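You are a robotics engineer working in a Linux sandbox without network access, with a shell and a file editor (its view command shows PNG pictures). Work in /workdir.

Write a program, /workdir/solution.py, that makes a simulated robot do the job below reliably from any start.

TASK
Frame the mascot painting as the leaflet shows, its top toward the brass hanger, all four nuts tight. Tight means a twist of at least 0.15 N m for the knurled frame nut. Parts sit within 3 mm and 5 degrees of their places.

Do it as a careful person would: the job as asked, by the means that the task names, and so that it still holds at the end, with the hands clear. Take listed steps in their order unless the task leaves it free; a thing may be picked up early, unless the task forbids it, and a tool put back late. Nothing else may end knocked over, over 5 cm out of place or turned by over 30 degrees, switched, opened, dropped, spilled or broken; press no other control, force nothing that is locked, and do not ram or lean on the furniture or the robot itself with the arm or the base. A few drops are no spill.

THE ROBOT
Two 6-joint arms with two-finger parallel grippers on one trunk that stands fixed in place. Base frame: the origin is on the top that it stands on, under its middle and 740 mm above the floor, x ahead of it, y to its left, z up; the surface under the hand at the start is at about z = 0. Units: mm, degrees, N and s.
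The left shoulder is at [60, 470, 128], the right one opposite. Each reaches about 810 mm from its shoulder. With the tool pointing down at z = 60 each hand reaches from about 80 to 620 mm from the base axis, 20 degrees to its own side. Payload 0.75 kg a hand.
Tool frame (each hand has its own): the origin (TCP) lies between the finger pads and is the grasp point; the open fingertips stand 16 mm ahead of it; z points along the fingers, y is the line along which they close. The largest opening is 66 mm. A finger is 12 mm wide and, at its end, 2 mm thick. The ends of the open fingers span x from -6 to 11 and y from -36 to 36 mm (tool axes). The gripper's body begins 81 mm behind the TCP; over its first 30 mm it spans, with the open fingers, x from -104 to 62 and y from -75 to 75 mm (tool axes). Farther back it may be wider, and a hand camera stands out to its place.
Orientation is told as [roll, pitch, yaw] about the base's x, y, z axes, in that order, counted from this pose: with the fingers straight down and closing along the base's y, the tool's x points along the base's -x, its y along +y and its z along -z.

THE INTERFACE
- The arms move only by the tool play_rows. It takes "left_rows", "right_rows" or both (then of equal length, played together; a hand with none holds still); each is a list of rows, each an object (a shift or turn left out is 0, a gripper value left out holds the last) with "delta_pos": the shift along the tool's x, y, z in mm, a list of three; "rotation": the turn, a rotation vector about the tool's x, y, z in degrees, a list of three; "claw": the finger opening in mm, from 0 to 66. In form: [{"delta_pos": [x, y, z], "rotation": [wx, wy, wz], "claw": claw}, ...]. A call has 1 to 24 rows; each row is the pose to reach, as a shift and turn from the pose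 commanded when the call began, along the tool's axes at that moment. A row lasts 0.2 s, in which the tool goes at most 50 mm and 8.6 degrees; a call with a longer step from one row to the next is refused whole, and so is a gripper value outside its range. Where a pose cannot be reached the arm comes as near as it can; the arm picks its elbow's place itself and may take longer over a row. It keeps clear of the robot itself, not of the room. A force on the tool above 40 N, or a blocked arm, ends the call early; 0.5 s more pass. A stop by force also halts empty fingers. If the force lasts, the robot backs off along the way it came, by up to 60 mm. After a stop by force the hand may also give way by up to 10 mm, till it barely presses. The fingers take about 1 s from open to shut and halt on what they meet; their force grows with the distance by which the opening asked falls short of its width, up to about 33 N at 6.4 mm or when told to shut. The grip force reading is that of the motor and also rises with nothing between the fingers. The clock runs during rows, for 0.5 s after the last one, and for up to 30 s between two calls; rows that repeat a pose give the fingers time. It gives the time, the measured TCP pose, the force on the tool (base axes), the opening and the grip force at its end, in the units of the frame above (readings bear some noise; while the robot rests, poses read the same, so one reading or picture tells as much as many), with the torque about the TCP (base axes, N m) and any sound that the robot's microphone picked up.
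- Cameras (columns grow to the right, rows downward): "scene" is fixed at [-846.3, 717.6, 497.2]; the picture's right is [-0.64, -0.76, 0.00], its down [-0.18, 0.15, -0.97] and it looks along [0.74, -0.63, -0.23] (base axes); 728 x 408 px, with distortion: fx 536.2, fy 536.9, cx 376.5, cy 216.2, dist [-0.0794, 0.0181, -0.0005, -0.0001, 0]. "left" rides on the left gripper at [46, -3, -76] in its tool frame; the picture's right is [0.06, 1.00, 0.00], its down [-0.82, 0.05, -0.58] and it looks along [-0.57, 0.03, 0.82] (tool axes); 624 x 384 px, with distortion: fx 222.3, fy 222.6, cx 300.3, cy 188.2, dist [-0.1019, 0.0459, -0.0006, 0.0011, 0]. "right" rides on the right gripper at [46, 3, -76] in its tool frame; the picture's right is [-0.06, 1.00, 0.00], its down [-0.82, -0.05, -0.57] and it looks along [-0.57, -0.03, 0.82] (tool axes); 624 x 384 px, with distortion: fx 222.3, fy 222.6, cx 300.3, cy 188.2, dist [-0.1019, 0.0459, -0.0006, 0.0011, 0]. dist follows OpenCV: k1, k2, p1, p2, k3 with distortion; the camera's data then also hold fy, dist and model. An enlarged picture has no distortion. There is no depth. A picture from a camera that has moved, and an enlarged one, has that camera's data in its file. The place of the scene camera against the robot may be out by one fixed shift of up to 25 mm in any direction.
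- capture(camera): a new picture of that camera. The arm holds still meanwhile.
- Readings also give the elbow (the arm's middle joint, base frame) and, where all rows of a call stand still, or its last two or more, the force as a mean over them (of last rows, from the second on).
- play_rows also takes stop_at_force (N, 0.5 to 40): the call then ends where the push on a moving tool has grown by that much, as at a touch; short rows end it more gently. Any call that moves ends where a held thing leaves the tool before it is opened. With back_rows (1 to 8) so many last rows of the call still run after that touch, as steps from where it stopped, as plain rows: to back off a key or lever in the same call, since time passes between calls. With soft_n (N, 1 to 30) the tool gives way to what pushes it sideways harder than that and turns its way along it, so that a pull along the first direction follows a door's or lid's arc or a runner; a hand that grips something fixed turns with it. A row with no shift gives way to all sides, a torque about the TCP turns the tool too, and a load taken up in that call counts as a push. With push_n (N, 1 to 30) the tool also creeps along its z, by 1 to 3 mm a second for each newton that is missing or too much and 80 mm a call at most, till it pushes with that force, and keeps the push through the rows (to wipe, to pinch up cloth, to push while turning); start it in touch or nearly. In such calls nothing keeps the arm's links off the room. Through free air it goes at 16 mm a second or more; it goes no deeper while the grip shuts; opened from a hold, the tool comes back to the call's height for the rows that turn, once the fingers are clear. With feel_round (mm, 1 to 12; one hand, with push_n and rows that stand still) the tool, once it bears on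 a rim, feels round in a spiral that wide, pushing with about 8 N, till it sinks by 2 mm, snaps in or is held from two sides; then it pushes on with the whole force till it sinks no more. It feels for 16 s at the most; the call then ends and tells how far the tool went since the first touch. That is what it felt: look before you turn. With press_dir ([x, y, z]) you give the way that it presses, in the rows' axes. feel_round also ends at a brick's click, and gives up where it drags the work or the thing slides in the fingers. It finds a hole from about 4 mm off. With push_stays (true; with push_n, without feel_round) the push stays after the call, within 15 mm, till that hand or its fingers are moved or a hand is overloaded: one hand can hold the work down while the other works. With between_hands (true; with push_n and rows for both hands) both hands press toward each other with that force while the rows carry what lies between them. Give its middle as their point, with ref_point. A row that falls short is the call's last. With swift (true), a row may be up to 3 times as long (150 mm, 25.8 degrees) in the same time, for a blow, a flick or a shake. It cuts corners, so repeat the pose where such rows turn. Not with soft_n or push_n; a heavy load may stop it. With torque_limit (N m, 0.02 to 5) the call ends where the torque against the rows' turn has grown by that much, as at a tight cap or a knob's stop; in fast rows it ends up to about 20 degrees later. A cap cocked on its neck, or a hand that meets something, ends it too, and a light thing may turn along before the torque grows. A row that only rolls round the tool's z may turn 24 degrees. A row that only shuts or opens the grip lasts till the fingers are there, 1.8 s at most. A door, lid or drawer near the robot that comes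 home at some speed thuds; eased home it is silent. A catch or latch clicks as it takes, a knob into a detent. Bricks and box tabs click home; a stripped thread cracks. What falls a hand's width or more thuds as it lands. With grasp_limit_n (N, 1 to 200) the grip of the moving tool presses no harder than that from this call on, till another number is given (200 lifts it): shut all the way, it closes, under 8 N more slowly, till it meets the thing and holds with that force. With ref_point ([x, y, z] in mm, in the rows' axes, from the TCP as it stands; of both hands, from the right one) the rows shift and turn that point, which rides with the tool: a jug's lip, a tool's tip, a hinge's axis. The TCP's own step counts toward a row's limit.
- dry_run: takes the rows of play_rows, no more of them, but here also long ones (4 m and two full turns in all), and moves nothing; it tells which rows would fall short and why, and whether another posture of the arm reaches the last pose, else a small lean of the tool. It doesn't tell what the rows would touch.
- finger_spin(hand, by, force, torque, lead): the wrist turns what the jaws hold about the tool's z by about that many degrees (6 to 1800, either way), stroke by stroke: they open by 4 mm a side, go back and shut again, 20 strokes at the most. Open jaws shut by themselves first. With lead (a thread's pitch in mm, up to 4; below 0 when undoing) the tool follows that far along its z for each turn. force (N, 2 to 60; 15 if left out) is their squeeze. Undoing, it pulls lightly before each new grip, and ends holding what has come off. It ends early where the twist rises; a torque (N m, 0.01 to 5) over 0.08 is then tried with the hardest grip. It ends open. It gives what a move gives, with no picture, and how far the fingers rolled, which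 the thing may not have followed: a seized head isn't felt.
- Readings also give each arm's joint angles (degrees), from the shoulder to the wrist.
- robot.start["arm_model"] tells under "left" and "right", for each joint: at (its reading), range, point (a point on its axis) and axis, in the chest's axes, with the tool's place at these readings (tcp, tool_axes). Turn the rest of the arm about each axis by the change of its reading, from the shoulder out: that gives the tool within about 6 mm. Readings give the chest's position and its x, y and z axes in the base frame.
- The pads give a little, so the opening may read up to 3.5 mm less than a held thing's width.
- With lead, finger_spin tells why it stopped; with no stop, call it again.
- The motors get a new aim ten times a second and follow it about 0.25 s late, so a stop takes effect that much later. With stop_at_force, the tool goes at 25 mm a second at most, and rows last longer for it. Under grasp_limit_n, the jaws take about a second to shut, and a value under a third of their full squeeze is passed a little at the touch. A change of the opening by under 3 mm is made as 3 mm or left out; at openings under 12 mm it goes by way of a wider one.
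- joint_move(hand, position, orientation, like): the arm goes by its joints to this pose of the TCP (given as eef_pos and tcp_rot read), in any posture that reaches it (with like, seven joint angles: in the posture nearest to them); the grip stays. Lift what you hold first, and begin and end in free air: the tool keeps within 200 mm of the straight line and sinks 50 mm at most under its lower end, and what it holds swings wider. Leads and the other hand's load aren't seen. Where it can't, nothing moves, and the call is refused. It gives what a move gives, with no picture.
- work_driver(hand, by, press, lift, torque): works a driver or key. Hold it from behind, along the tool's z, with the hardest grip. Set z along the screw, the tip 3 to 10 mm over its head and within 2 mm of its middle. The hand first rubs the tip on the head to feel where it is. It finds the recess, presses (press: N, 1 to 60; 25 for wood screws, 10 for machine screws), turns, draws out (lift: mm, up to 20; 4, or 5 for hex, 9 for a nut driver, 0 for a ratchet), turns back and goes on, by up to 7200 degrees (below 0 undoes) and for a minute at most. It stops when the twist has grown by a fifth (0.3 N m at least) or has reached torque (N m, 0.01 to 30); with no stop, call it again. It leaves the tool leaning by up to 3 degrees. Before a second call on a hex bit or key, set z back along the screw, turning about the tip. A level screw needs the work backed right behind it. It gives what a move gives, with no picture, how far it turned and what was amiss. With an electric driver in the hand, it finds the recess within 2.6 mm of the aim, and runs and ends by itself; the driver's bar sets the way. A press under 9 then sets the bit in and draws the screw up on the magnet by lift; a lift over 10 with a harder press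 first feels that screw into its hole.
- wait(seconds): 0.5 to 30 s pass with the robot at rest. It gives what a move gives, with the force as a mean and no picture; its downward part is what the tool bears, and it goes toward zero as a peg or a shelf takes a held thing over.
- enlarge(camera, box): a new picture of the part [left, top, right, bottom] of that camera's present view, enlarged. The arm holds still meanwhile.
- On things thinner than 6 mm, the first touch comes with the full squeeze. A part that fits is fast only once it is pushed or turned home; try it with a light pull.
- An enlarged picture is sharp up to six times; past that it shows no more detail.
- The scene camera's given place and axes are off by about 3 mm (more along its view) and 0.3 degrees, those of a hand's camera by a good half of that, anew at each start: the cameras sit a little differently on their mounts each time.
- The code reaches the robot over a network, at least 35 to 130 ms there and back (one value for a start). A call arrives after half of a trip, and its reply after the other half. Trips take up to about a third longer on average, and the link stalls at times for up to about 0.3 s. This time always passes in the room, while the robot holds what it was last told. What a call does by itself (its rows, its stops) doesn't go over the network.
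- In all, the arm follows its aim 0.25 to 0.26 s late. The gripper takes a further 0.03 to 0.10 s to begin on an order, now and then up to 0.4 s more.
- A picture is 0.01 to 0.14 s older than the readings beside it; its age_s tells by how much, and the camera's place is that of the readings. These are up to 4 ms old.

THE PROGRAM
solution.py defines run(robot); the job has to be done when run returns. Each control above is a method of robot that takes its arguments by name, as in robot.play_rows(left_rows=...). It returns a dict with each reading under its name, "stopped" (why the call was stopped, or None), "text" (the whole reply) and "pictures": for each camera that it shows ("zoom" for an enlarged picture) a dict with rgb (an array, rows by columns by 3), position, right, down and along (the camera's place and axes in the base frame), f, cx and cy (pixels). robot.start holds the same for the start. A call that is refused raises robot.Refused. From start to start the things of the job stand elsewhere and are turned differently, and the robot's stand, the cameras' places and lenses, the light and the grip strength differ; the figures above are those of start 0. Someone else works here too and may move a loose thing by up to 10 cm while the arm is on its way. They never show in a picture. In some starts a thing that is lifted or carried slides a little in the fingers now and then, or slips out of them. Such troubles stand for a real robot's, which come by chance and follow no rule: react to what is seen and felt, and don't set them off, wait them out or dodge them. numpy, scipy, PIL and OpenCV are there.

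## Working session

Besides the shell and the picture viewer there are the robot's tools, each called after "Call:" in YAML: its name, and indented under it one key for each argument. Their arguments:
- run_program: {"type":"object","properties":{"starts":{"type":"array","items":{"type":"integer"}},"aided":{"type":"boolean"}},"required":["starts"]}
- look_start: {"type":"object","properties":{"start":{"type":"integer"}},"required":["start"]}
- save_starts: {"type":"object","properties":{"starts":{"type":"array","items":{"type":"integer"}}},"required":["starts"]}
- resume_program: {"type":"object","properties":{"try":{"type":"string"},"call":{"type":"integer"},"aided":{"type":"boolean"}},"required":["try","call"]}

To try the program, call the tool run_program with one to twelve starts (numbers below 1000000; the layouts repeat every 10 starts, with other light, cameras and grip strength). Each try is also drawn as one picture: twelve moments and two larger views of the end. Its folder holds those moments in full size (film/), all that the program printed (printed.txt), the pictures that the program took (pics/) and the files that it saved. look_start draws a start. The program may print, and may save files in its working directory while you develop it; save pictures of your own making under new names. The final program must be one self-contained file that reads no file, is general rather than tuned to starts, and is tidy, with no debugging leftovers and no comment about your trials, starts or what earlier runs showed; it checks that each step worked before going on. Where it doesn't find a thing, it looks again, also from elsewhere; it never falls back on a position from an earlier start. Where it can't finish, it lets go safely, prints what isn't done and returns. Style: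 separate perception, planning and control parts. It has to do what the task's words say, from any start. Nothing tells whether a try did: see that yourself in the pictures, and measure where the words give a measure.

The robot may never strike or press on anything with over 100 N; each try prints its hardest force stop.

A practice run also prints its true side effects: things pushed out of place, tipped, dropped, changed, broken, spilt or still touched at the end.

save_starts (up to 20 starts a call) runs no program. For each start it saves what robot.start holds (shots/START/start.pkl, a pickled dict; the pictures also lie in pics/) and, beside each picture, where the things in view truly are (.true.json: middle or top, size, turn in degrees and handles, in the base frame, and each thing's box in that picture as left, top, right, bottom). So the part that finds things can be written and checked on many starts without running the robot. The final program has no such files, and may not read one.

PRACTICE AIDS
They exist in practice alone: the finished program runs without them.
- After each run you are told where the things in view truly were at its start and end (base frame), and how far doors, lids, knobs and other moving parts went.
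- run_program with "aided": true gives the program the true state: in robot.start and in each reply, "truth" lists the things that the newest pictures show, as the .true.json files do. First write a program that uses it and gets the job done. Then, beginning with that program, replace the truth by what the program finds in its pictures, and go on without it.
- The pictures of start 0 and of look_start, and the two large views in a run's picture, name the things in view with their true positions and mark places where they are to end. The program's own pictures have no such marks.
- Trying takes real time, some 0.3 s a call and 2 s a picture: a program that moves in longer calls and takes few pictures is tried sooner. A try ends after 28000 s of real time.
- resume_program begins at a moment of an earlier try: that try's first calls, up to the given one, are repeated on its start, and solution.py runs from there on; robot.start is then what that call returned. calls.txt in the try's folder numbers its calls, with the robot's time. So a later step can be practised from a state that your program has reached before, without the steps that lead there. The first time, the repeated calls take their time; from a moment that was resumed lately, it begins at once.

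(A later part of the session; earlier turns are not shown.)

View /workdir/m.png

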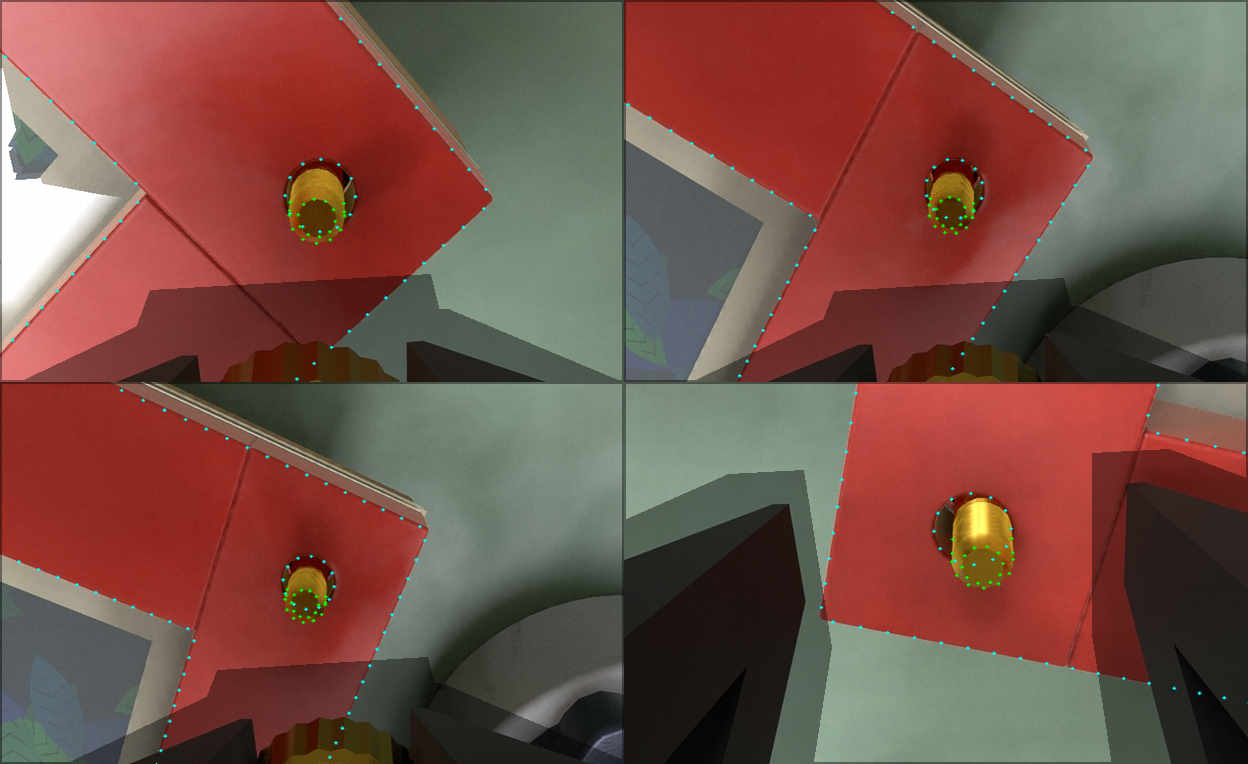

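```bash
cd /workdir && wc -l src/*.py dev/*.py && cat src/a_geometry.py src/b_kinematics.py src/c_parts.py
```

```text
  127 src/a_geometry.py
  100 src/b_kinematics.py
   47 src/c_parts.py
  333 src/d_vision.py
  259 src/e_find.py
  203 src/f_plan.py
  183 src/g_control.py
  454 src/i_job.py
   61 dev/harness.py
   13 dev/x1.py
   25 dev/x2.py
   25 dev/x3.py
   19 dev/x4.py
   23 dev/x5.py
    9 dev/x6.py
   21 dev/x7.py
   16 dev/x8.py
    8 dev/x9.py
 1926 total
"""Frames the mascot painting: painting, mount, pane and frame go over the four studs of the back
panel in the leaflet's order, and the four knurled nuts are screwed down on them.

Units are mm, degrees, N and s. A pose is a 4 x 4 matrix in the base frame.
"""
from contextlib import suppress
from itertools import islice, product

import cv2
import numpy as np
from scipy.ndimage import gaussian_filter1d
from scipy.optimize import least_squares
from scipy.spatial.transform import Rotation

# ======================================================================================
# Geometry
# ======================================================================================

X_AXIS, Y_AXIS, UP = np.eye(3)
TOOL_DOWN = np.diag([-1.0, 1.0, -1.0])


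class Failure(Exception):
    """A step of the job can't be done."""


class Dropped(Failure):
    """A hand has lost what it held."""


def unit(v):
    v = np.asarray(v, float)
    return v / np.maximum(np.linalg.norm(v, axis=-1, keepdims=True), 1e-12)


def turn(vector):
    """Rotation matrix of a rotation vector."""
    return cv2.Rodrigues(np.radians(np.asarray(vector, float)))[0]


def turn_of(matrix):
    """Rotation vector of a rotation matrix or a pose."""
    return Rotation.from_matrix(matrix[:3, :3]).as_rotvec(degrees=True)


def pose(place=(0, 0, 0), rotation=None):
    result = np.eye(4)
    result[:3, 3] = place
    if rotation is not None:
        result[:3, :3] = rotation
    return result


def flat_pose(place, yaw):
    return pose(place, turn([0, 0, yaw]))


def yaw_of(frame):
    return np.degrees(np.arctan2(frame[1, 0], frame[0, 0]))


def levelled(frame, height):
    return flat_pose(np.r_[frame[:2, 3], height], yaw_of(frame))


def angle_between(a, b):
    return np.degrees(np.arccos(np.clip(unit(a) @ unit(b), -1, 1)))


def inverse(frame):
    return pose(-frame[:3, :3].T @ frame[:3, 3], frame[:3, :3].T)


def carry(frame, points):
    """Points given in a frame, in the frame's parent."""
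    return np.asarray(points, float) @ frame[:3, :3].T + frame[:3, 3]


def shifted(frame, shift):
    """The pose moved along the base's axes."""
    return pose(frame[:3, 3] + shift, frame[:3, :3])


def swung(frame, point, vector):
    """The pose turned about a point by a rotation vector in the base's axes."""
    return pose(point, turn(vector)) @ shifted(frame, -np.asarray(point))


def step(six):
    """Pose made of a shift and a rotation vector."""
    return pose(six[:3], turn(six[3:]))


def step_between(first, second):
    """Shift and rotation vector from one pose to another, in the axes of the first."""
    change = inverse(first) @ second
    return np.r_[change[:3, 3], turn_of(change)]


def tool_pose(place, pointing, side):
    """Tool at a place, its z along `pointing` and its x (the camera's side) toward `side`."""
    z = unit(pointing)
    y = unit(np.cross(z, side))
    return pose(place, np.stack([np.cross(y, z), y, z], 1))


def down_pose(place, yaw=0.0, pitch=0.0):
    return pose(place, turn([0, 0, yaw]) @ turn([0, pitch, 0]) @ TOOL_DOWN)


def rectangle(half, z=0.0):
    return np.array([[-half[0], -half[1], z], [half[0], -half[1], z],
                     [half[0], half[1], z], [-half[0], half[1], z]], float)


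def box(half, low, high):
    return np.vstack([rectangle(half, low), rectangle(half, high)])


def lattice(xs, ys, zs):
    return np.stack(np.meshgrid(xs, ys, zs), -1).reshape(-1, 3).astype(float)


def around(point, radius):
    return point + radius * np.vstack([np.eye(3), -np.eye(3)])


# ======================================================================================
# Arm model
# ======================================================================================

JOINTS = [0, 1, 3, 4, 5, 6]
# Spread of what calibration finds: joint offsets, give of joints 2 to 5 under weight
# (degrees per N m) and the camera's shift and turn on its mount.
ERROR_SPREAD = np.r_[1.5, 1.5, 1.5, 3, 3, 2, 0.2, 0.3, 0.5, 0.5, 1.2, 1.2, 1.5, 0.25, 0.25, 0.25]
ERROR_MEAN = np.zeros(16)
JOINT_PLAY = np.array([0.06, 0.04, 0.04, 0.1, 0.1, 0.1])


class ArmModel:
    """Kinematics of one arm: as its motors read it, and as calibration says that it truly is."""

    def __init__(self, start, side):
        model = start["arm_model"][side]
        chest = pose(start["chest position"], Rotation.from_matrix(np.transpose(start["chest axes"])).as_matrix())
        axes = Rotation.from_matrix(np.transpose(model["tool_axes"])).as_matrix()
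        self.rest = np.array(model["at"])[JOINTS]
        self.limits = np.array(model["range"])[JOINTS]
        self.points = carry(chest, np.array(model["point"])[JOINTS])
        self.axes = unit(np.array(model["axis"])[JOINTS]) @ chest[:3, :3].T
        self.tool = chest @ pose(model["tcp"], axes)
        picture = start["pictures"][side]
        self.read_mount = inverse(self.tool) @ camera_pose(picture)
        self.lens = {"matrix": np.array([[picture["f"], 0, picture["cx"]], [0, picture.get("fy", picture["f"]), picture["cy"]], [0, 0, 1]]),
                     "dist": np.array(picture.get("dist", np.zeros(5)), float), "size": np.array(picture["rgb"].shape[1::-1])}
        self.errors = np.zeros(len(ERROR_SPREAD))

    def chain(self, joints):
        """The tool's pose, and a point on each joint's axis with the axis' direction."""
        frame, points, axes = np.eye(4), np.empty((6, 3)), np.empty((6, 3))
        for i in range(6):
            points[i] = frame[:3, :3] @ self.points[i] + frame[:3, 3]
            axes[i] = frame[:3, :3] @ self.axes[i]
            rotation = turn(self.axes[i] * (joints[i] - self.rest[i]))
            frame = frame @ pose(self.points[i] - rotation @ self.points[i], rotation)
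        return frame @ self.tool, points, axes

    def read_pose(self, joints):
        return self.chain(joints)[0]

    def solve(self, goal, near):
        """Joint angles near the given ones that put the tool at the goal, or None."""
        joints = np.array(near, float)
        for _ in range(50):
            tool, points, axes = self.chain(joints)
            miss = np.r_[goal[:3, 3] - tool[:3, 3], 3 * turn_of(goal[:3, :3] @ tool[:3, :3].T)]
            if np.abs(miss).max() < 2e-3:
                return joints
            slope = np.vstack([np.radians(np.cross(axes, tool[:3, 3] - points)).T, 3 * axes.T])
            change = np.linalg.solve(slope.T @ slope + 1e-3 * np.eye(6), slope.T @ miss)
            joints += change * min(1.0, 15 / np.abs(change).max())
        return None

    def refine(self, tool, joints):
        """Joint angles to a finer step than they are read, from the tool's pose."""
        fine = self.solve(tool, joints)
        return joints if fine is None or np.abs(fine - joints).max() > 1.5 else fine

    def weight_torques(self, joints):
        """Rough torque of the arm's own weight on joints 2 to 5."""
        tool, points, axes = self.chain(joints)
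        weights = [(points[2], 7.0, 2), (points[3], 6.0, 3), (carry(tool, [0, 0, -110]), 8.0, 5)]
        return np.array([sum(axes[j] @ np.cross(at - points[j], -force * UP)
                             for at, force, beyond in weights if j < beyond) for j in range(1, 5)]) / 1000

    def joint_errors(self, joints, errors=None, torques=None):
        errors = self.errors if errors is None else errors
        torques = self.weight_torques(joints) if torques is None else torques
        return errors[:6] + np.r_[0, errors[6:10] * torques, 0]

    def true_pose(self, joints, errors=None, torques=None):
        return self.read_pose(joints + self.joint_errors(joints, errors, torques))

    def slope(self, joints, point):
        """How far a point of the tool goes for a degree of each joint."""
        tool, points, axes = self.chain(joints + self.joint_errors(joints))
        return np.radians(np.cross(axes, carry(tool, point) - points)).T

    def mount(self, errors=None):
        """The camera's pose in the tool's frame."""
        return self.read_mount @ step((self.errors if errors is None else errors)[10:])

    def joints_for(self, goal, near):
        """The readings at which the tool is truly at the goal, or None if it can't be."""
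        true = self.solve(goal, near)
        if true is None:
            return None
        joints = true - self.joint_errors(true - self.errors[:6])
        inside = (joints > self.limits[:, 0] + 1) & (joints < self.limits[:, 1] - 1)
        return joints if inside.all() else None


def camera_pose(picture):
    axes = np.stack([picture["right"], picture["down"], picture["along"]], 1)
    return pose(picture["position"], Rotation.from_matrix(axes).as_matrix())


# ======================================================================================
# The parts
# ======================================================================================
# A part's frame has its origin in its middle, x toward its top, y to its left, z out of its face.

HALF = np.array([80.0, 100.0])
HOLES = rectangle((66.0, 86.0))
HOLE_RADIUS, STUD_RADIUS = 4.0, 3.0
PANEL_MIDDLE, PANEL_TOP, STUD_TOP = 46.0, 52.0, 81.0
RISER_HALF = (68.0, 88.0)
NUT_RADIUS, NUT_HEIGHT, NUT_BORE = 10.9, 13.0, 3.3
STAND_HALF, STAND_FLOOR, STAND_TOP = 70.0, 6.0, 26.0
SLOTS = (-48.0, 0.0, 48.0)
RAIL_FROM, RAIL_TO = 2.2, 10.2


class Plate:
    """A flat part: its thickness, its colour class, and half the size of its window or picture."""

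    def __init__(self, name, thickness, colour, window=None, picture=None):
        self.name, self.thickness, self.colour = name, thickness, colour
        self.window, self.picture = window, picture


PANEL = Plate("back panel", 12.0, "panel")
PAINTING = Plate("painting", 3.0, "pale", picture=(49.5, 67.0))
MOUNT = Plate("mount", 2.5, "pale", window=(44.0, 60.0))
PANE = Plate("pane", 3.0, None)
FRAME = Plate("frame", 12.0, "red", window=(52.0, 72.0))
SHEETS = (PAINTING, MOUNT, PANE)
LAYERS = SHEETS + (FRAME,)


def seat_height(part):
    """Height of a layer's underside in the finished stack."""
    return PANEL_TOP + sum(layer.thickness for layer in LAYERS[:LAYERS.index(part)])


STACK_TOP = seat_height(FRAME) + FRAME.thickness
STUD_TOPS = HOLES + (STUD_TOP - PANEL_MIDDLE) * UP


def in_slot(slot):
    """Pose of a sheet in the stand, whose x runs along the slots."""
    return tool_pose([0, slot, STAND_FLOOR + HALF[0]], -Y_AXIS, UP)
```

```bash
cd /workdir && cat src/d_vision.py src/e_find.py
```

```text
# ======================================================================================
# Perception: pictures and model fitting
# ======================================================================================

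TABLE_HUE = np.array([-0.13, -0.16])
# Convex pieces of one finger in the tool frame, y counted from its pad, with some room to spare.
FINGER_PIECES = (
    [(-9, -2, 19), (10, -2, 19), (10, 5, 19), (-9, 5, 19), (17, -2, -30), (17, 24, -30), (-22, -1, -62), (-22, 20, -62)],
    [(19, 6, -29), (19, 48, -29), (26, 6, -45), (26, 48, -45), (22, 2, -70), (22, 48, -70),
     (-22, -1, -62), (-40, 48, -80), (-40, -1, -80)])


class View:
    """One picture, freed of distortion, with the pose of the camera that took it."""

    def __init__(self, picture, camera, hue=TABLE_HUE, mount=None, opening=0.0):
        self.camera, self.hue = camera, hue
        self.focal = np.array([picture["f"], picture.get("fy", picture["f"])], float)
        self.centre = np.array([picture["cx"], picture["cy"]], float)
        self.rgb = np.asarray(picture["rgb"], np.float32)
        self.clear = np.ones(self.rgb.shape[:2], np.uint8)
        if np.any(picture.get("dist", 0)):
            self._straighten(np.asarray(picture["dist"], float))
        self.size = np.array(self.rgb.shape[1::-1])
        self.clear = cv2.erode(self.clear, np.ones((5, 5), np.uint8), borderValue=0)
        if mount is not None:
            for piece in FINGER_PIECES:
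                for side in (1, -1):
                    self.hide(carry(camera @ inverse(mount), (np.array(piece) + [0, opening / 2, 0]) * [1, side, 1]))
        self._classes = {}

    def _straighten(self, dist, border=20):
        def matrix():
            return np.array([[self.focal[0], 0, self.centre[0]], [0, self.focal[1], self.centre[1]], [0, 0, 1]])
        before = matrix()
        self.centre = self.centre + border
        size = (self.rgb.shape[1] + 2 * border, self.rgb.shape[0] + 2 * border)
        maps = cv2.initUndistortRectifyMap(before, dist, None, matrix(), size, cv2.CV_32FC1)
        self.rgb = np.maximum(cv2.remap(self.rgb, *maps, cv2.INTER_CUBIC, borderMode=cv2.BORDER_REPLICATE), 0)
        self.clear = cv2.remap(self.clear, *maps, cv2.INTER_NEAREST)

    @property
    def eye(self):
        return self.camera[:3, 3]

    def depth(self, points):
        return (np.asarray(points, float) - self.eye) @ self.camera[:3, 2]

    def project(self, points):
        local = (np.asarray(points, float) - self.eye) @ self.camera[:3, :3]
        return local[..., :2] / np.maximum(local[..., 2:], 3.0) * self.focal + self.centre

    def on_level(self, pixels, height):
        """Where the rays of pixels meet a level plane."""
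        flat = (np.asarray(pixels, float) - self.centre) / self.focal
        rays = np.concatenate([flat, np.ones(flat.shape[:-1] + (1,))], -1) @ self.camera[:3, :3].T
        return self.eye + rays * (height - self.eye[2]) / np.minimum(rays[..., 2:], -1e-3)

    def hide(self, corners):
        """Leaves out the part of the picture that a convex body covers."""
        hull = cv2.convexHull(np.clip(self.project(corners), -2e4, 2e4).astype(np.int32))
        cv2.fillConvexPoly(self.clear, hull, 0)

    def shows(self, points):
        return read_pixels(self.clear, self.project(points), cv2.INTER_NEAREST) > 0

    def hues(self):
        """Red and blue against green on a log scale, counted from the table's colour."""
        logs = np.log(cv2.GaussianBlur(self.rgb, (0, 0), 0.8) + 4)
        return logs[..., 0] - logs[..., 1] - self.hue[0], logs[..., 2] - logs[..., 1] - self.hue[1]

    def mask(self, name):
        """1 where the picture has the named colour class, else 0."""
        if not self._classes:
            red, blue = self.hues()
            light = self.rgb.max(2)
            wood = (blue < -0.07) & (blue > 0.1 - 1.3 * red) & (light > 30)
            classes = {
                "panel": wood & (red > 0.33) & (red < 0.9),
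                "wood": wood & (red > 0.22) & (red < 0.9),
                "red": (red > 0.8) & (blue > -0.45) & (light > 45),
                "brass": (red > 0.1) & (red < 0.7) & (blue < -0.12 - 0.9 * red) & (light > 45),
                "pale": (red > 0.08) & (red < 0.36) & (blue > -0.12) & (blue < 0.22) & (light > 85),
                "table": (np.abs(red + 0.02) < 0.08) & (np.abs(blue) < 0.09) & (light > 50) & (self.rgb[..., 0] < 228),
                "glare": (self.rgb[..., 0] > 228) & (red > 0.06) & (blue < 0.16),
                "dark": light < 70}
            self._classes = {key: value.astype(np.float32) for key, value in classes.items()}
        return self._classes[name]

    def share(self, name, points):
        """The part of the points in sight that have the named colour; nan if none is in sight."""
        seen = self.shows(points)
        return read_pixels(self.mask(name), self.project(points))[seen].mean() if seen.any() else np.nan


def read_pixels(image, pixels, how=cv2.INTER_LINEAR):
    pixels = np.clip(pixels, -3e4, 3e4).astype(np.float32)
    shape = pixels.shape[:-1]
    grid = pixels.reshape(shape[0], -1, 2)
    return cv2.remap(image, grid[..., 0], grid[..., 1], how).reshape(shape + image.shape[2:])


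def table_hue(view):
    """The colour of the table top as this camera renders it."""
    hues = np.stack(view.hues(), -1)[(view.rgb[..., 1] > 70) & (view.clear > 0)]
    middle = np.zeros(2)
    for radius in (0.1, 0.08, 0.06, 0.05):
        near = np.linalg.norm(hues - middle, axis=1) < radius
        if near.sum() > 500:
            middle = np.median(hues[near], 0)
    return view.hue + middle


class Edges:
    """Short pieces of a model's edges: middles, directions, outward normals and lengths."""

    def __init__(self, middle, along, out, length):
        self.middle, self.along, self.out, self.length = middle, along, out, length

    def __add__(self, other):
        return Edges(*(np.concatenate(pair) for pair in zip(self.arrays(), other.arrays())))

    def __radd__(self, _):
        return self

    def arrays(self):
        return self.middle, self.along, self.out, self.length

    def only(self, keep):
        return Edges(*(array[keep] for array in self.arrays()))

    def moved(self, shift):
        return Edges(self.middle + shift, self.along, self.out, self.length)

    def carried(self, frame):
        return Edges(carry(frame, self.middle), self.along @ frame[:3, :3].T, self.out @ frame[:3, :3].T, self.length)

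    def flipped(self):
        return Edges(self.middle, self.along, -self.out, self.length)

    def facing(self, eye):
        return np.sum((eye - self.middle) * self.out, 1) > 0


def line_edges(first, last, out, spacing=8.0):
    first, last = np.asarray(first, float), np.asarray(last, float)
    length = np.linalg.norm(last - first)
    count = max(1, int(round(length / spacing)))
    middle = first + (last - first) * ((np.arange(count) + 0.5) / count)[:, None]
    return Edges(middle, np.tile(unit(last - first), (count, 1)), np.tile(out, (count, 1)).astype(float),
                 np.full(count, length / count))


def rectangle_edges(half, spacing=8.0):
    corners = rectangle(half)
    return sum(line_edges(a, b, np.cross(unit(b - a), UP), spacing) for a, b in zip(corners, np.roll(corners, -1, 0)))


def circle(radius, count):
    angles = (np.arange(count) + 0.5) * 2 * np.pi / count
    return radius * np.stack([np.cos(angles), np.sin(angles), np.zeros(count)], 1)


def circle_edges(centre, radius, count):
    out = circle(1.0, count)
    return Edges(centre + radius * out, np.cross(UP, out), out, np.full(count, min(0.4, 6.3 / count) * radius))


def outline(contour, thickness, eye):
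    """Of a flat body's two rims, everywhere the one that is seen against the background."""
    upper = thickness / 2 * np.sign(eye[2])
    return contour.moved(np.where(contour.facing(eye), -upper, upper)[:, None] * UP)


def near_rim(contour, thickness, eye):
    return contour.moved(thickness / 2 * np.sign(eye[2]) * UP)


def flank_edges(foot, height, radius, eye, spacing=4.0):
    """The two sides of an upright cylinder as seen from the eye."""
    side = unit(np.cross(UP, eye - foot))
    return sum(line_edges(foot + radius * out, foot + radius * out + height * UP, out, spacing) for out in (side, -side))


def find_edges(view, frame, edges, colour, reach, faint):
    """Searches across each edge piece, up to `reach` mm, for the border of a colour class, or for
    any change of colour. Gives the pieces found, their pixels, their normals and their weights."""
    middle = carry(frame, edges.middle)
    at = view.project(middle)
    half = view.project(middle + edges.along @ frame[:3, :3].T * edges.length[:, None] / 2) - at
    normal = unit(half[:, ::-1] * [1, -1])
    normal *= np.where(np.sum((view.project(middle + edges.out @ frame[:3, :3].T) - at) * normal, 1) < 0, -1, 1)[:, None]
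    span = np.clip(reach * view.focal[0] / np.maximum(view.depth(middle), 30), 1.8, 60)
    pitch = 0.5 if span.max() < 16 else 1.0
    offsets = np.arange(-span.max() - 3, span.max() + 3, pitch)
    line = at[:, None] + offsets[None, :, None] * normal[:, None]
    band = line[:, :, None] + np.linspace(-0.85, 0.85, 7)[None, None, :, None] * half[:, None, None]
    profile = read_pixels(view.rgb if colour is None else view.mask(colour), band).mean(2)
    slope = gaussian_filter1d(profile, 1.5, axis=1, order=1) / pitch
    strength = np.linalg.norm(slope, axis=2) / faint if colour is None else -slope / 0.06
    free = read_pixels(view.clear, line, cv2.INTER_NEAREST) > 0
    peak = np.zeros_like(free)
    peak[:, 1:-1] = (strength[:, 1:-1] >= strength[:, :-2]) & (strength[:, 1:-1] > strength[:, 2:])
    peak &= free & (strength > 1) & (np.abs(offsets) <= span[:, None])
    merit = np.where(peak, np.sqrt(np.abs(strength)) * np.exp(-0.7 * (offsets / span[:, None]) ** 2), 0)
    in_sight = view.shows(middle) & (view.depth(middle) > 30)
    rows = np.flatnonzero((merit.max(1) > 0) & in_sight)
    best = merit[rows].argmax(1)
    before, top, after = (strength[rows, best + k] for k in (-1, 0, 1))
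    offset = offsets[best] + pitch * 0.5 * (before - after) / np.minimum(before - 2 * top + after, -1e-6)
    weight = np.clip(top / 2.5, 0, 1) / np.maximum(span[rows] / 4, 0.45)
    return edges.middle[rows], at[rows] + offset[:, None] * normal[rows], normal[rows] * weight[:, None], in_sight.sum()


class Fit:
    """A fitted pose, its information matrix, and how many edge pieces were in sight and matched."""

    def __init__(self, frame, information, in_sight, matched):
        self.frame, self.information, self.in_sight, self.matched = frame, information, in_sight, matched
        self.quality = matched / max(in_sight, 1)


def fit_edges(views, model, guess, spread, reaches, begin=None, faint=2.5):
    """Moves a model from its guessed pose onto the edges in the views.

    model(eye) lists (edges, colour class) as seen from a point in the model's frame; `spread` is
    how far the guess may be off along and about the model's axes."""
    frame = guess if begin is None else begin
    firmness = 1 / np.asarray(spread, float) ** 2
    result = Fit(frame, np.zeros((6, 6)), 0, 0)
    for reach in reaches:
        found = [(view,) + find_edges(view, frame, edges, colour, reach, faint) for view in views
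                 for edges, colour in model(carry(inverse(frame), view.eye)) if len(edges.middle)]
        if sum(len(item[1]) for item in found) < 4:
            return Fit(frame, np.zeros((6, 6)), sum(item[4] for item in found), 0)

        def misses(trial):
            return np.concatenate([np.sum((view.project(carry(trial, points)) - pixels) * normals, 1)
                                   for view, points, pixels, normals, _ in found])

        miss = misses(frame)
        slope = np.stack([(misses(frame @ step(0.01 * axis)) - miss) / 0.01 for axis in np.eye(6)], 1)
        off, change = step_between(guess, frame), np.zeros(6)
        for softness in (3.0, 2.0, 1.5, 1.0, 1.0, 1.0):
            weight = 1 / (1 + ((miss + slope @ change) / softness) ** 2) ** 2
            information = slope.T @ (slope * weight[:, None])
            change = -np.linalg.solve(information + np.diag(firmness), slope.T @ (weight * miss) + firmness * off)
        frame = frame @ step(change)
        result = Fit(frame, information, sum(item[4] for item in found), int(np.sum(np.abs(misses(frame)) < 1.5)))
    return result


def top_map(views, colour, height, low, high, cell):
    """The colour class as seen from above on a level plane: 1 for it, -1 against, 0 if unseen."""
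    x, y = np.meshgrid(np.arange(low[0], high[0], cell), np.arange(low[1], high[1], cell), indexing="ij")
    points = np.stack([x, y, np.full(x.shape, height)], -1)
    result, best = np.zeros(x.shape, np.float32), np.zeros(x.shape)
    for view in views:
        steep = unit(view.eye - points)[..., 2] * view.shows(points) * (view.depth(points) > 30)
        result = np.where(steep > best, 2 * read_pixels(view.mask(colour), view.project(points)) - 1, result)
        best = np.maximum(best, steep)
    return result.astype(np.float32)


def search_flat(views, colour, height, half, window=None, low=(-200, -650), high=(620, 550), yaws=range(-90, 90, 5)):
    """The best place of a level rectangle or ring of one colour, with a score up to 1."""
    cell = 4.0
    seen = top_map(views, colour, height, low, high, cell)
    radius = int((np.hypot(*half) + 12) / cell)
    x, y = cell * np.mgrid[-radius:radius + 1, -radius:radius + 1]
    best = (-np.inf, None)
    for yaw in yaws:
        local = np.abs(np.stack([x, y], -1) @ turn([0, 0, yaw])[:2, :2])
        body = (local < half).all(-1) & ~(local < (window or 0)).all(-1)
        around = (local < np.add(half, 14)).all(-1) & ~body
        template = (0.7 * body / body.sum() - 0.3 * around / around.sum()).astype(np.float32)
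        _, score, _, (column, row) = cv2.minMaxLoc(cv2.matchTemplate(seen, template, cv2.TM_CCORR))
        if score > best[0]:
            best = (score, flat_pose([low[0] + (row + radius) * cell, low[1] + (column + radius) * cell, height], yaw))
    return best


def search_standing(views, samples, centre, reach, yaws):
    """The best place and turn of a thing that stands on the table, with a score up to 1.

    `samples` lists (points of the thing, what each colour class counts there)."""
    votes = [(view, points, sum(worth * view.mask(name) for name, worth in colours.items()) * view.clear)
             for view in views for points, colours in samples]
    offsets = np.arange(-reach, reach + 1, 10.0)
    trials = np.stack(np.meshgrid(centre[0] + offsets, centre[1] + offsets, yaws), -1).reshape(-1, 3)
    nearby = np.stack(np.meshgrid(*[np.arange(-2.0, 3)] * 3), -1).reshape(-1, 3)
    for blur in (4.0, 2.0, 1.0):
        turns = Rotation.from_euler("z", trials[:, 2:], degrees=True).as_matrix().astype(np.float32)
        places = (trials * [1, 1, 0])[:, None]
        scores = np.zeros(len(trials))
< truncated lines 296-308 >
...axis=0).astype(int) + reach + 12
    grid = np.stack(np.meshgrid(np.arange(-size[0], size[0] + 1), np.arange(-size[1], size[1] + 1), 0, indexing="ij"), -1)[:, :, 0]
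    smooth = cv2.GaussianBlur(view.rgb, (0, 0), max(0.5, 0.6 * view.focal[0] / view.depth(frame[:3, 3])))
    best = (-np.inf, frame)
    for yaw in np.arange(-swing, swing + 0.1, 1.0):
        turned = frame @ flat_pose([0, 0, 0], yaw)
        pixels = view.project(carry(turned, grid))
        image = read_pixels(smooth, pixels)
        seen = cv2.erode(read_pixels(view.clear, pixels, cv2.INTER_NEAREST), np.ones((5, 5), np.uint8)) > 0
        score = 0
        for order in ((0, 1), (1, 0)):
            rise = np.linalg.norm(np.gradient(cv2.blur(image.transpose(order + (2,)), (15, 1)), axis=0), axis=2)
            crest = rise - cv2.morphologyEx(rise, cv2.MORPH_OPEN, np.ones((7, 1), np.uint8))
            edge = np.where(seen.transpose(order), np.clip(crest - 0.5, 0, 1), 0.3).astype(np.float32)
            edge = cv2.blur(cv2.dilate(edge, np.ones((3, 1), np.uint8)), (1, 3))
            row, column = size[list(order)]
            for half in halves:
                across, along = np.round(half).astype(int)[list(order)]
                sums = cv2.boxFilter(edge, -1, (2 * along + 1, 1), normalize=False)
                for line in (row - across, row + across):
                    score = score + sums[line - reach:line + reach + 1, column - reach:column + reach + 1].transpose(order)
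        if score.max() > best[0]:
            best = (score.max(), turned @ pose(np.r_[np.subtract(np.unravel_index(score.argmax(), score.shape), reach), 0]))
    return best[0] / (4 * np.sum(halves)), best[1]


# ======================================================================================
# Perception: the things of the job
# ======================================================================================

def panel_outline(eye):
    return [(outline(rectangle_edges(HALF), PANEL.thickness, eye), "panel")]


def stud_edges(eye, lowest):
    """The studs above a height, in the panel's frame."""
    edges = 0
    for hole in HOLES:
        rim = circle_edges(hole + (STUD_TOP - 1 - PANEL_MIDDLE) * UP, STUD_RADIUS, 12)
        edges += rim.only(~rim.facing(eye))
        edges += flank_edges(hole + (lowest + 1 - PANEL_MIDDLE) * UP, STUD_TOP - lowest - 2, STUD_RADIUS, eye)
    return edges


def bare_panel(eye):
    return [(near_rim(rectangle_edges(HALF), PANEL.thickness, eye) + stud_edges(eye, PANEL_TOP), None)]


def aim_at_panel(view, panel):
    """The panel's pose swung about the camera to where the picture shows it; for a camera whose
    direction is some degrees off."""
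    rim = panel_outline(carry(inverse(panel), view.eye))[0][0]
    inner = view.project(carry(panel, np.vstack([rim.middle - 7 * rim.out, rectangle_edges(HALF / 2).middle])))
    outer = view.project(carry(panel, rim.middle + 7 * rim.out))
    pixels = np.vstack([inner, outer])
    signs = np.r_[np.ones(len(inner)), -np.ones(len(outer))]
    votes = (2 * view.mask("panel") - 1) * view.clear
    rays = np.c_[(pixels - view.centre) / view.focal, np.ones(len(pixels))]
    swings = np.stack(np.meshgrid(np.arange(-9, 9.1, 0.75), np.arange(-9, 9.1, 0.75), [-6, -3, 0, 3, 6]), -1).reshape(-1, 3)
    rays = np.einsum("kij,nj->kni", Rotation.from_rotvec(swings, degrees=True).as_matrix(), rays)
    scores = read_pixels(votes, rays[..., :2] / np.maximum(rays[..., 2:], 0.05) * view.focal + view.centre) @ signs
    return view.camera @ pose(rotation=turn(swings[scores.argmax()])) @ inverse(view.camera) @ panel


def sight_bare_panel(view, panel):
    """Fits the bare panel in a view whose camera pose may be known only roughly."""
    loose = [25, 25, 25, 6, 6, 6]
    rough = fit_edges([view], panel_outline, aim_at_panel(view, panel), loose, (20, 14, 10, 6))
    fits = [fit_edges([view], bare_panel, guess, loose, (5, 4, 3, 2, 1.5, 1.5)) for guess in (rough.frame, panel)]
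    return max(fits, key=lambda fit: fit.matched)


def calibrate(sightings, panel):
    """Finds the errors of the arms and the panel's pose that make all sightings of the panel agree.

    A sighting is (arm model, joints, the panel in the camera's frame, information matrix).
    Sets the errors in the models; gives the panel's pose and each sighting's disagreement."""
    models = list(dict.fromkeys(sighting[0] for sighting in sightings))
    count = len(ERROR_SPREAD)
    prepared = []
    for model, joints, seen, information in sightings:
        # Play in the joints, as it shows at the panel, is added to each sighting's own uncertainty.
        base = inverse(model.read_pose(joints) @ model.read_mount)
        play = np.stack([step_between(seen, base @ model.read_pose(joints + wobble) @ model.read_mount @ seen)
                         for wobble in np.diag(JOINT_PLAY)], 1)
        spread = 2 * np.linalg.inv(information + 1e-4 * np.eye(6)) + play @ play.T + np.diag([0.1] * 3 + [0.003] * 3)
        prepared.append((models.index(model), joints, model.weight_torques(joints), seen,
                         np.linalg.cholesky(np.linalg.inv(spread)).T))

    def panel_at(values):
        return flat_pose([values[0], values[1], PANEL_MIDDLE], values[2])

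    def disagreements(values):
        rows = []
        for index, joints, torques, seen, weight in prepared:
            model, errors = models[index], values[3 + index * count:3 + (index + 1) * count]
            rows.append(weight @ step_between(panel_at(values), model.true_pose(joints, errors, torques) @ model.mount(errors) @ seen))
        return np.array(rows)

    values = np.concatenate([[panel[0, 3], panel[1, 3], yaw_of(panel)]] + [model.errors for model in models])
    trust = np.ones((len(prepared), 1))
    for _ in range(3):
        values = least_squares(lambda v: np.r_[(trust * disagreements(v)).ravel(),
                                               (v[3:].reshape(-1, count) - ERROR_MEAN).ravel() / np.tile(ERROR_SPREAD, len(models))],
                               values, method="lm", xtol=1e-4, ftol=1e-3).x
        sizes = np.linalg.norm(disagreements(values), axis=1)
        trust = 1 / np.sqrt(1 + (sizes[:, None] / 5) ** 4)
    for index, model in enumerate(models):
        model.errors = values[3 + index * count:3 + (index + 1) * count]
    return panel_at(values), sizes


def hide_panel(view, panel, top=PANEL_TOP):
    """Leaves the panel, with its hanger and what is on it, out of a view."""
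    view.hide(carry(panel, np.vstack([box(HALF + 2, -6, top - PANEL_MIDDLE + 1), rectangle(RISER_HALF, -PANEL_MIDDLE)])))
    view.hide(carry(panel, box((20, 20), -4, 4) + (HALF[0] + 14) * X_AXIS))
    for hole in HOLES:
        view.hide(carry(panel, hole + box((6, 6), 0, STUD_TOP - PANEL_MIDDLE + 2)))


def search_stand(views, opaque, centre, reach, yaws):
    """Rough pose of the stand, with pale sheets in the given slots."""
    samples = [(lattice(np.linspace(-62, 62, 5), np.linspace(-62, 62, 7), 14), {"wood": 1, "table": -1}),
               (rectangle_edges((84, 84), 24).middle + 14 * UP, {"wood": -1, "table": 0.5, "pale": 0.5})]
    border = rectangle_edges(HALF - 6, 24).middle
    for slot in opaque:
        samples.append((carry(in_slot(slot), border[border[:, 0] > -40]), {"pale": 1, "table": -1}))
    return search_standing(views, samples, centre, reach, yaws)


def standing_sheet(part, eye):
    """The top edge and the upper part of both ends of a sheet, in its own frame."""
    rim = rectangle_edges(HALF, 10)
    top, ends = rim.only(rim.out[:, 0] > 0.5), rim.only((np.abs(rim.out[:, 1]) > 0.5) & (rim.middle[:, 0] > -50))
    edges = top.moved(part.thickness / 2 * UP) + top.moved(-part.thickness / 2 * UP)
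    for sign in (-1, 1):
        corner = np.array([HALF[0], sign * HALF[1], 0])
        edges += line_edges(corner - 0.8 * UP, corner + 0.8 * UP, sign * Y_AXIS, 0.8)
    return edges + outline(ends, part.thickness, eye) if abs(eye[2]) > 15 else edges


def fit_stand(view, guess, sheets):
    """Fits the stand's rails and the pale sheets in it; `sheets` tells the slot of each sheet."""
    opaque = {part: slot for part, slot in sheets.items() if part.colour}
    rail = rectangle_edges((STAND_HALF, (RAIL_TO - RAIL_FROM) / 2), 12)
    rails = sum(rail.moved([0, slot + side * (RAIL_FROM + RAIL_TO) / 2, STAND_TOP]) for slot in SLOTS for side in (-1, 1))
    base = rectangle_edges((STAND_HALF, STAND_HALF), 7)
    base = base.only(np.abs(base.middle[:, 1:2] - SLOTS).min(1) > RAIL_TO + 4)

    def unhidden(edges, eye):
        for slot in opaque.values():
            level = edges.middle + (eye - edges.middle) * (STAND_FLOOR + 2 * HALF[0] - STAND_TOP) / (eye[2] - STAND_TOP)
            edges = edges.only((level[:, 1] - slot) * np.sign(edges.middle[:, 1] - slot) > 5)
        return edges

    def sheet_edges(eye):
        return [(standing_sheet(part, carry(inverse(in_slot(slot)), eye)).carried(in_slot(slot + 2)), None)
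                for part, slot in opaque.items()]

    def rough(eye):
        ends = rails.only(np.abs(rails.out[:, 0]) > 0.5)
        return [(unhidden(ends + outline(base, STAND_FLOOR, eye).moved(STAND_FLOOR / 2 * UP), eye), None)] + sheet_edges(eye)

    def fine(eye):
        return rough(eye) + [(unhidden(rails.only(np.abs(rails.out[:, 1]) > 0.5), eye), None)]

    spread = [20, 20, 0.5, 0.1, 0.1, 8]
    begin = fit_edges([view], rough, guess, spread, (12, 8, 5, 4)).frame
    return fit_edges([view], fine, guess, spread, (3, 2.5, 2), begin)


def fit_standing_sheet(view, part, guess):
    return fit_edges([view], lambda eye: [(standing_sheet(part, eye), None)], guess, [0.7, 5, 3, 1, 0.3, 0.1], (6, 4, 2, 1.5))


def plate_model(part, holes=True):
    """Edge model of a layer that is seen from its face."""
    def model(eye):
        contour = rectangle_edges(HALF, 10)
        if part.window:
            contour += rectangle_edges(part.window, 10).flipped()
        if holes:
            contour += sum(circle_edges(hole, HOLE_RADIUS, 10) for hole in HOLES).flipped()
        edges = outline(contour, part.thickness, eye) if part.thickness < 4 else near_rim(contour, part.thickness, eye)
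        if part.picture:
            edges += near_rim(rectangle_edges(part.picture, 10), part.thickness, eye)
        return [(edges, None)]
    return model


def stack_model(top):
    """Edge model of the studs and of the uppermost opaque part on them, in the panel's frame."""
    level = PANEL_TOP if top is PANEL else seat_height(top) + top.thickness
    height = (level - top.thickness / 2 - PANEL_MIDDLE) * UP

    def model(eye):
        rims = sum(rectangle_edges(half) for half in (HALF, top.window, top.picture) if half is not None)
        return [(near_rim(rims, top.thickness, eye - height).moved(height) + stud_edges(eye, level), None)]
    return model


def fit_stack(view, guess, top, reach=12, swing=6):
    """Fits the panel by what lies uppermost on it."""
    level = PANEL_TOP if top is PANEL else seat_height(top) + top.thickness
    face = pose((level - PANEL_MIDDLE) * UP)
    halves = [half for half in (HALF, top.window, top.picture) if half is not None]
    begin = search_rectangles(view, guess @ face, halves, reach, swing)[1] @ inverse(face)
    return fit_edges([view], stack_model(top), begin, [3, 3, 2, 0.5, 0.5, 1], (3, 2, 1.5, 1))


def fit_studs(views, guess, level):
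    """Fits the panel by its studs alone, since the layers have a millimetre of play on them."""
    return fit_edges(views, lambda eye: [(stud_edges(eye, level), None)], guess, [0.7, 0.7, 0.1, 0.02, 0.02, 0.3], (1.8, 1.2, 0.8))


def fit_stud(view, panel, top):
    """Fits the top of one stud, first by the corner of the frame around it."""
    def corner(eye):
        return [(edges.moved(-top), colour) for edges, colour in stack_model(FRAME)(eye + top)]

    def stud(eye):
        return [(stud_edges(eye + top, STACK_TOP).moved(-top) + circle_edges(np.zeros(3), STUD_RADIUS - 1, 10), None)]

    rough = fit_edges([view], corner, panel @ pose(top), [2, 2, 1, 0.2, 0.2, 0.5], (4, 3, 2, 1.2))
    fine = fit_edges([view], stud, rough.frame, [0.7, 0.7, 0.1, 0.02, 0.02, 0.02], (1.5, 1, 0.5))
    return fine if fine.quality > 0.6 else rough


def fit_layer(view, part, guess, reach, swing):
    """Fits a layer that is seen from its face, and is off its guessed pose mostly within its own plane."""
    face = pose(part.thickness / 2 * UP)
    halves = [half for half in (HALF, part.window, part.picture) if half is not None]
    begin = search_rectangles(view, guess @ face, halves, reach, swing)[1] @ inverse(face)
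    spread, faint = [2, 2, 2, 1.5, 1, 1], 2.5 if part.colour else 0.8
    rough = fit_edges([view], plate_model(part, holes=False), begin, spread, (3, 2, 1.5), faint=faint)
    return fit_edges([view], plate_model(part), begin, spread, (1.2, 0.8), rough.frame, faint)


def frame_outline(eye):
    return [(outline(rectangle_edges(HALF) + rectangle_edges(FRAME.window).flipped(), FRAME.thickness, eye), "red")]


def fit_frame(views, guess):
    return fit_edges(views, frame_outline, guess, [10, 10, 1.5, 0.3, 0.3, 5], (10, 6, 4, 3))


def find_frame(views):
    """The red frame where it lies on the table, or None."""
    score, guess = search_flat(views, "red", FRAME.thickness / 2, HALF, FRAME.window)
    return levelled(fit_frame(views, guess).frame, guess[2, 3]) if score > 0.4 else None


def find_nuts(views, height=0.0, low=(-140, -560), high=(480, 60)):
    """Places of nuts that stand on a level, the likeliest first."""
    cell, radius = 2.0, 12
    brass, glare, pale, table = (np.maximum(top_map(views, name, height + 9, low, high, cell), 0)
                                 for name in ("brass", "glare", "pale", "table"))
    distance = cell * np.hypot(*np.mgrid[-radius:radius + 1, -radius:radius + 1])

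    def mean(image, where):
        return cv2.filter2D(image, -1, (where / where.sum()).astype(np.float32))

    disc, ring = distance < 11, (distance > 17) & (distance < 24)
    shiny = np.maximum(brass, glare)
    score = (mean(shiny, disc) - mean(np.maximum(shiny, pale), ring)) * np.minimum(mean(table, ring) / 0.3, 1)
    found = []
    while score.max() > 0.25:
        row, column = np.unravel_index(score.argmax(), score.shape)
        found.append(np.array([low[0] + row * cell, low[1] + column * cell, height + NUT_HEIGHT / 2]))
        cv2.circle(score, (int(column), int(row)), 10, -1, -1)
    return found


def nut_model(eye):
    knurl = outline(circle_edges(np.zeros(3), NUT_RADIUS, 24), 8.8, eye).moved(1.1 * UP)
    return [(knurl + circle_edges(NUT_HEIGHT / 2 * UP, NUT_BORE, 12), None)]


def fit_nut(view, guess, reach, spread):
    """The best fit of a nut from beginnings all round the guessed pose."""
    offsets = np.arange(-reach, reach + 1, 5)
    fits = [fit_edges([view], nut_model, guess @ pose(offset), spread, (4, 3, 2, 1)) for offset in lattice(offsets, offsets, 0)]
    return fit_edges([view], nut_model, max(fits, key=lambda fit: fit.matched).frame, spread, (1, 0.6, 0.5))
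```

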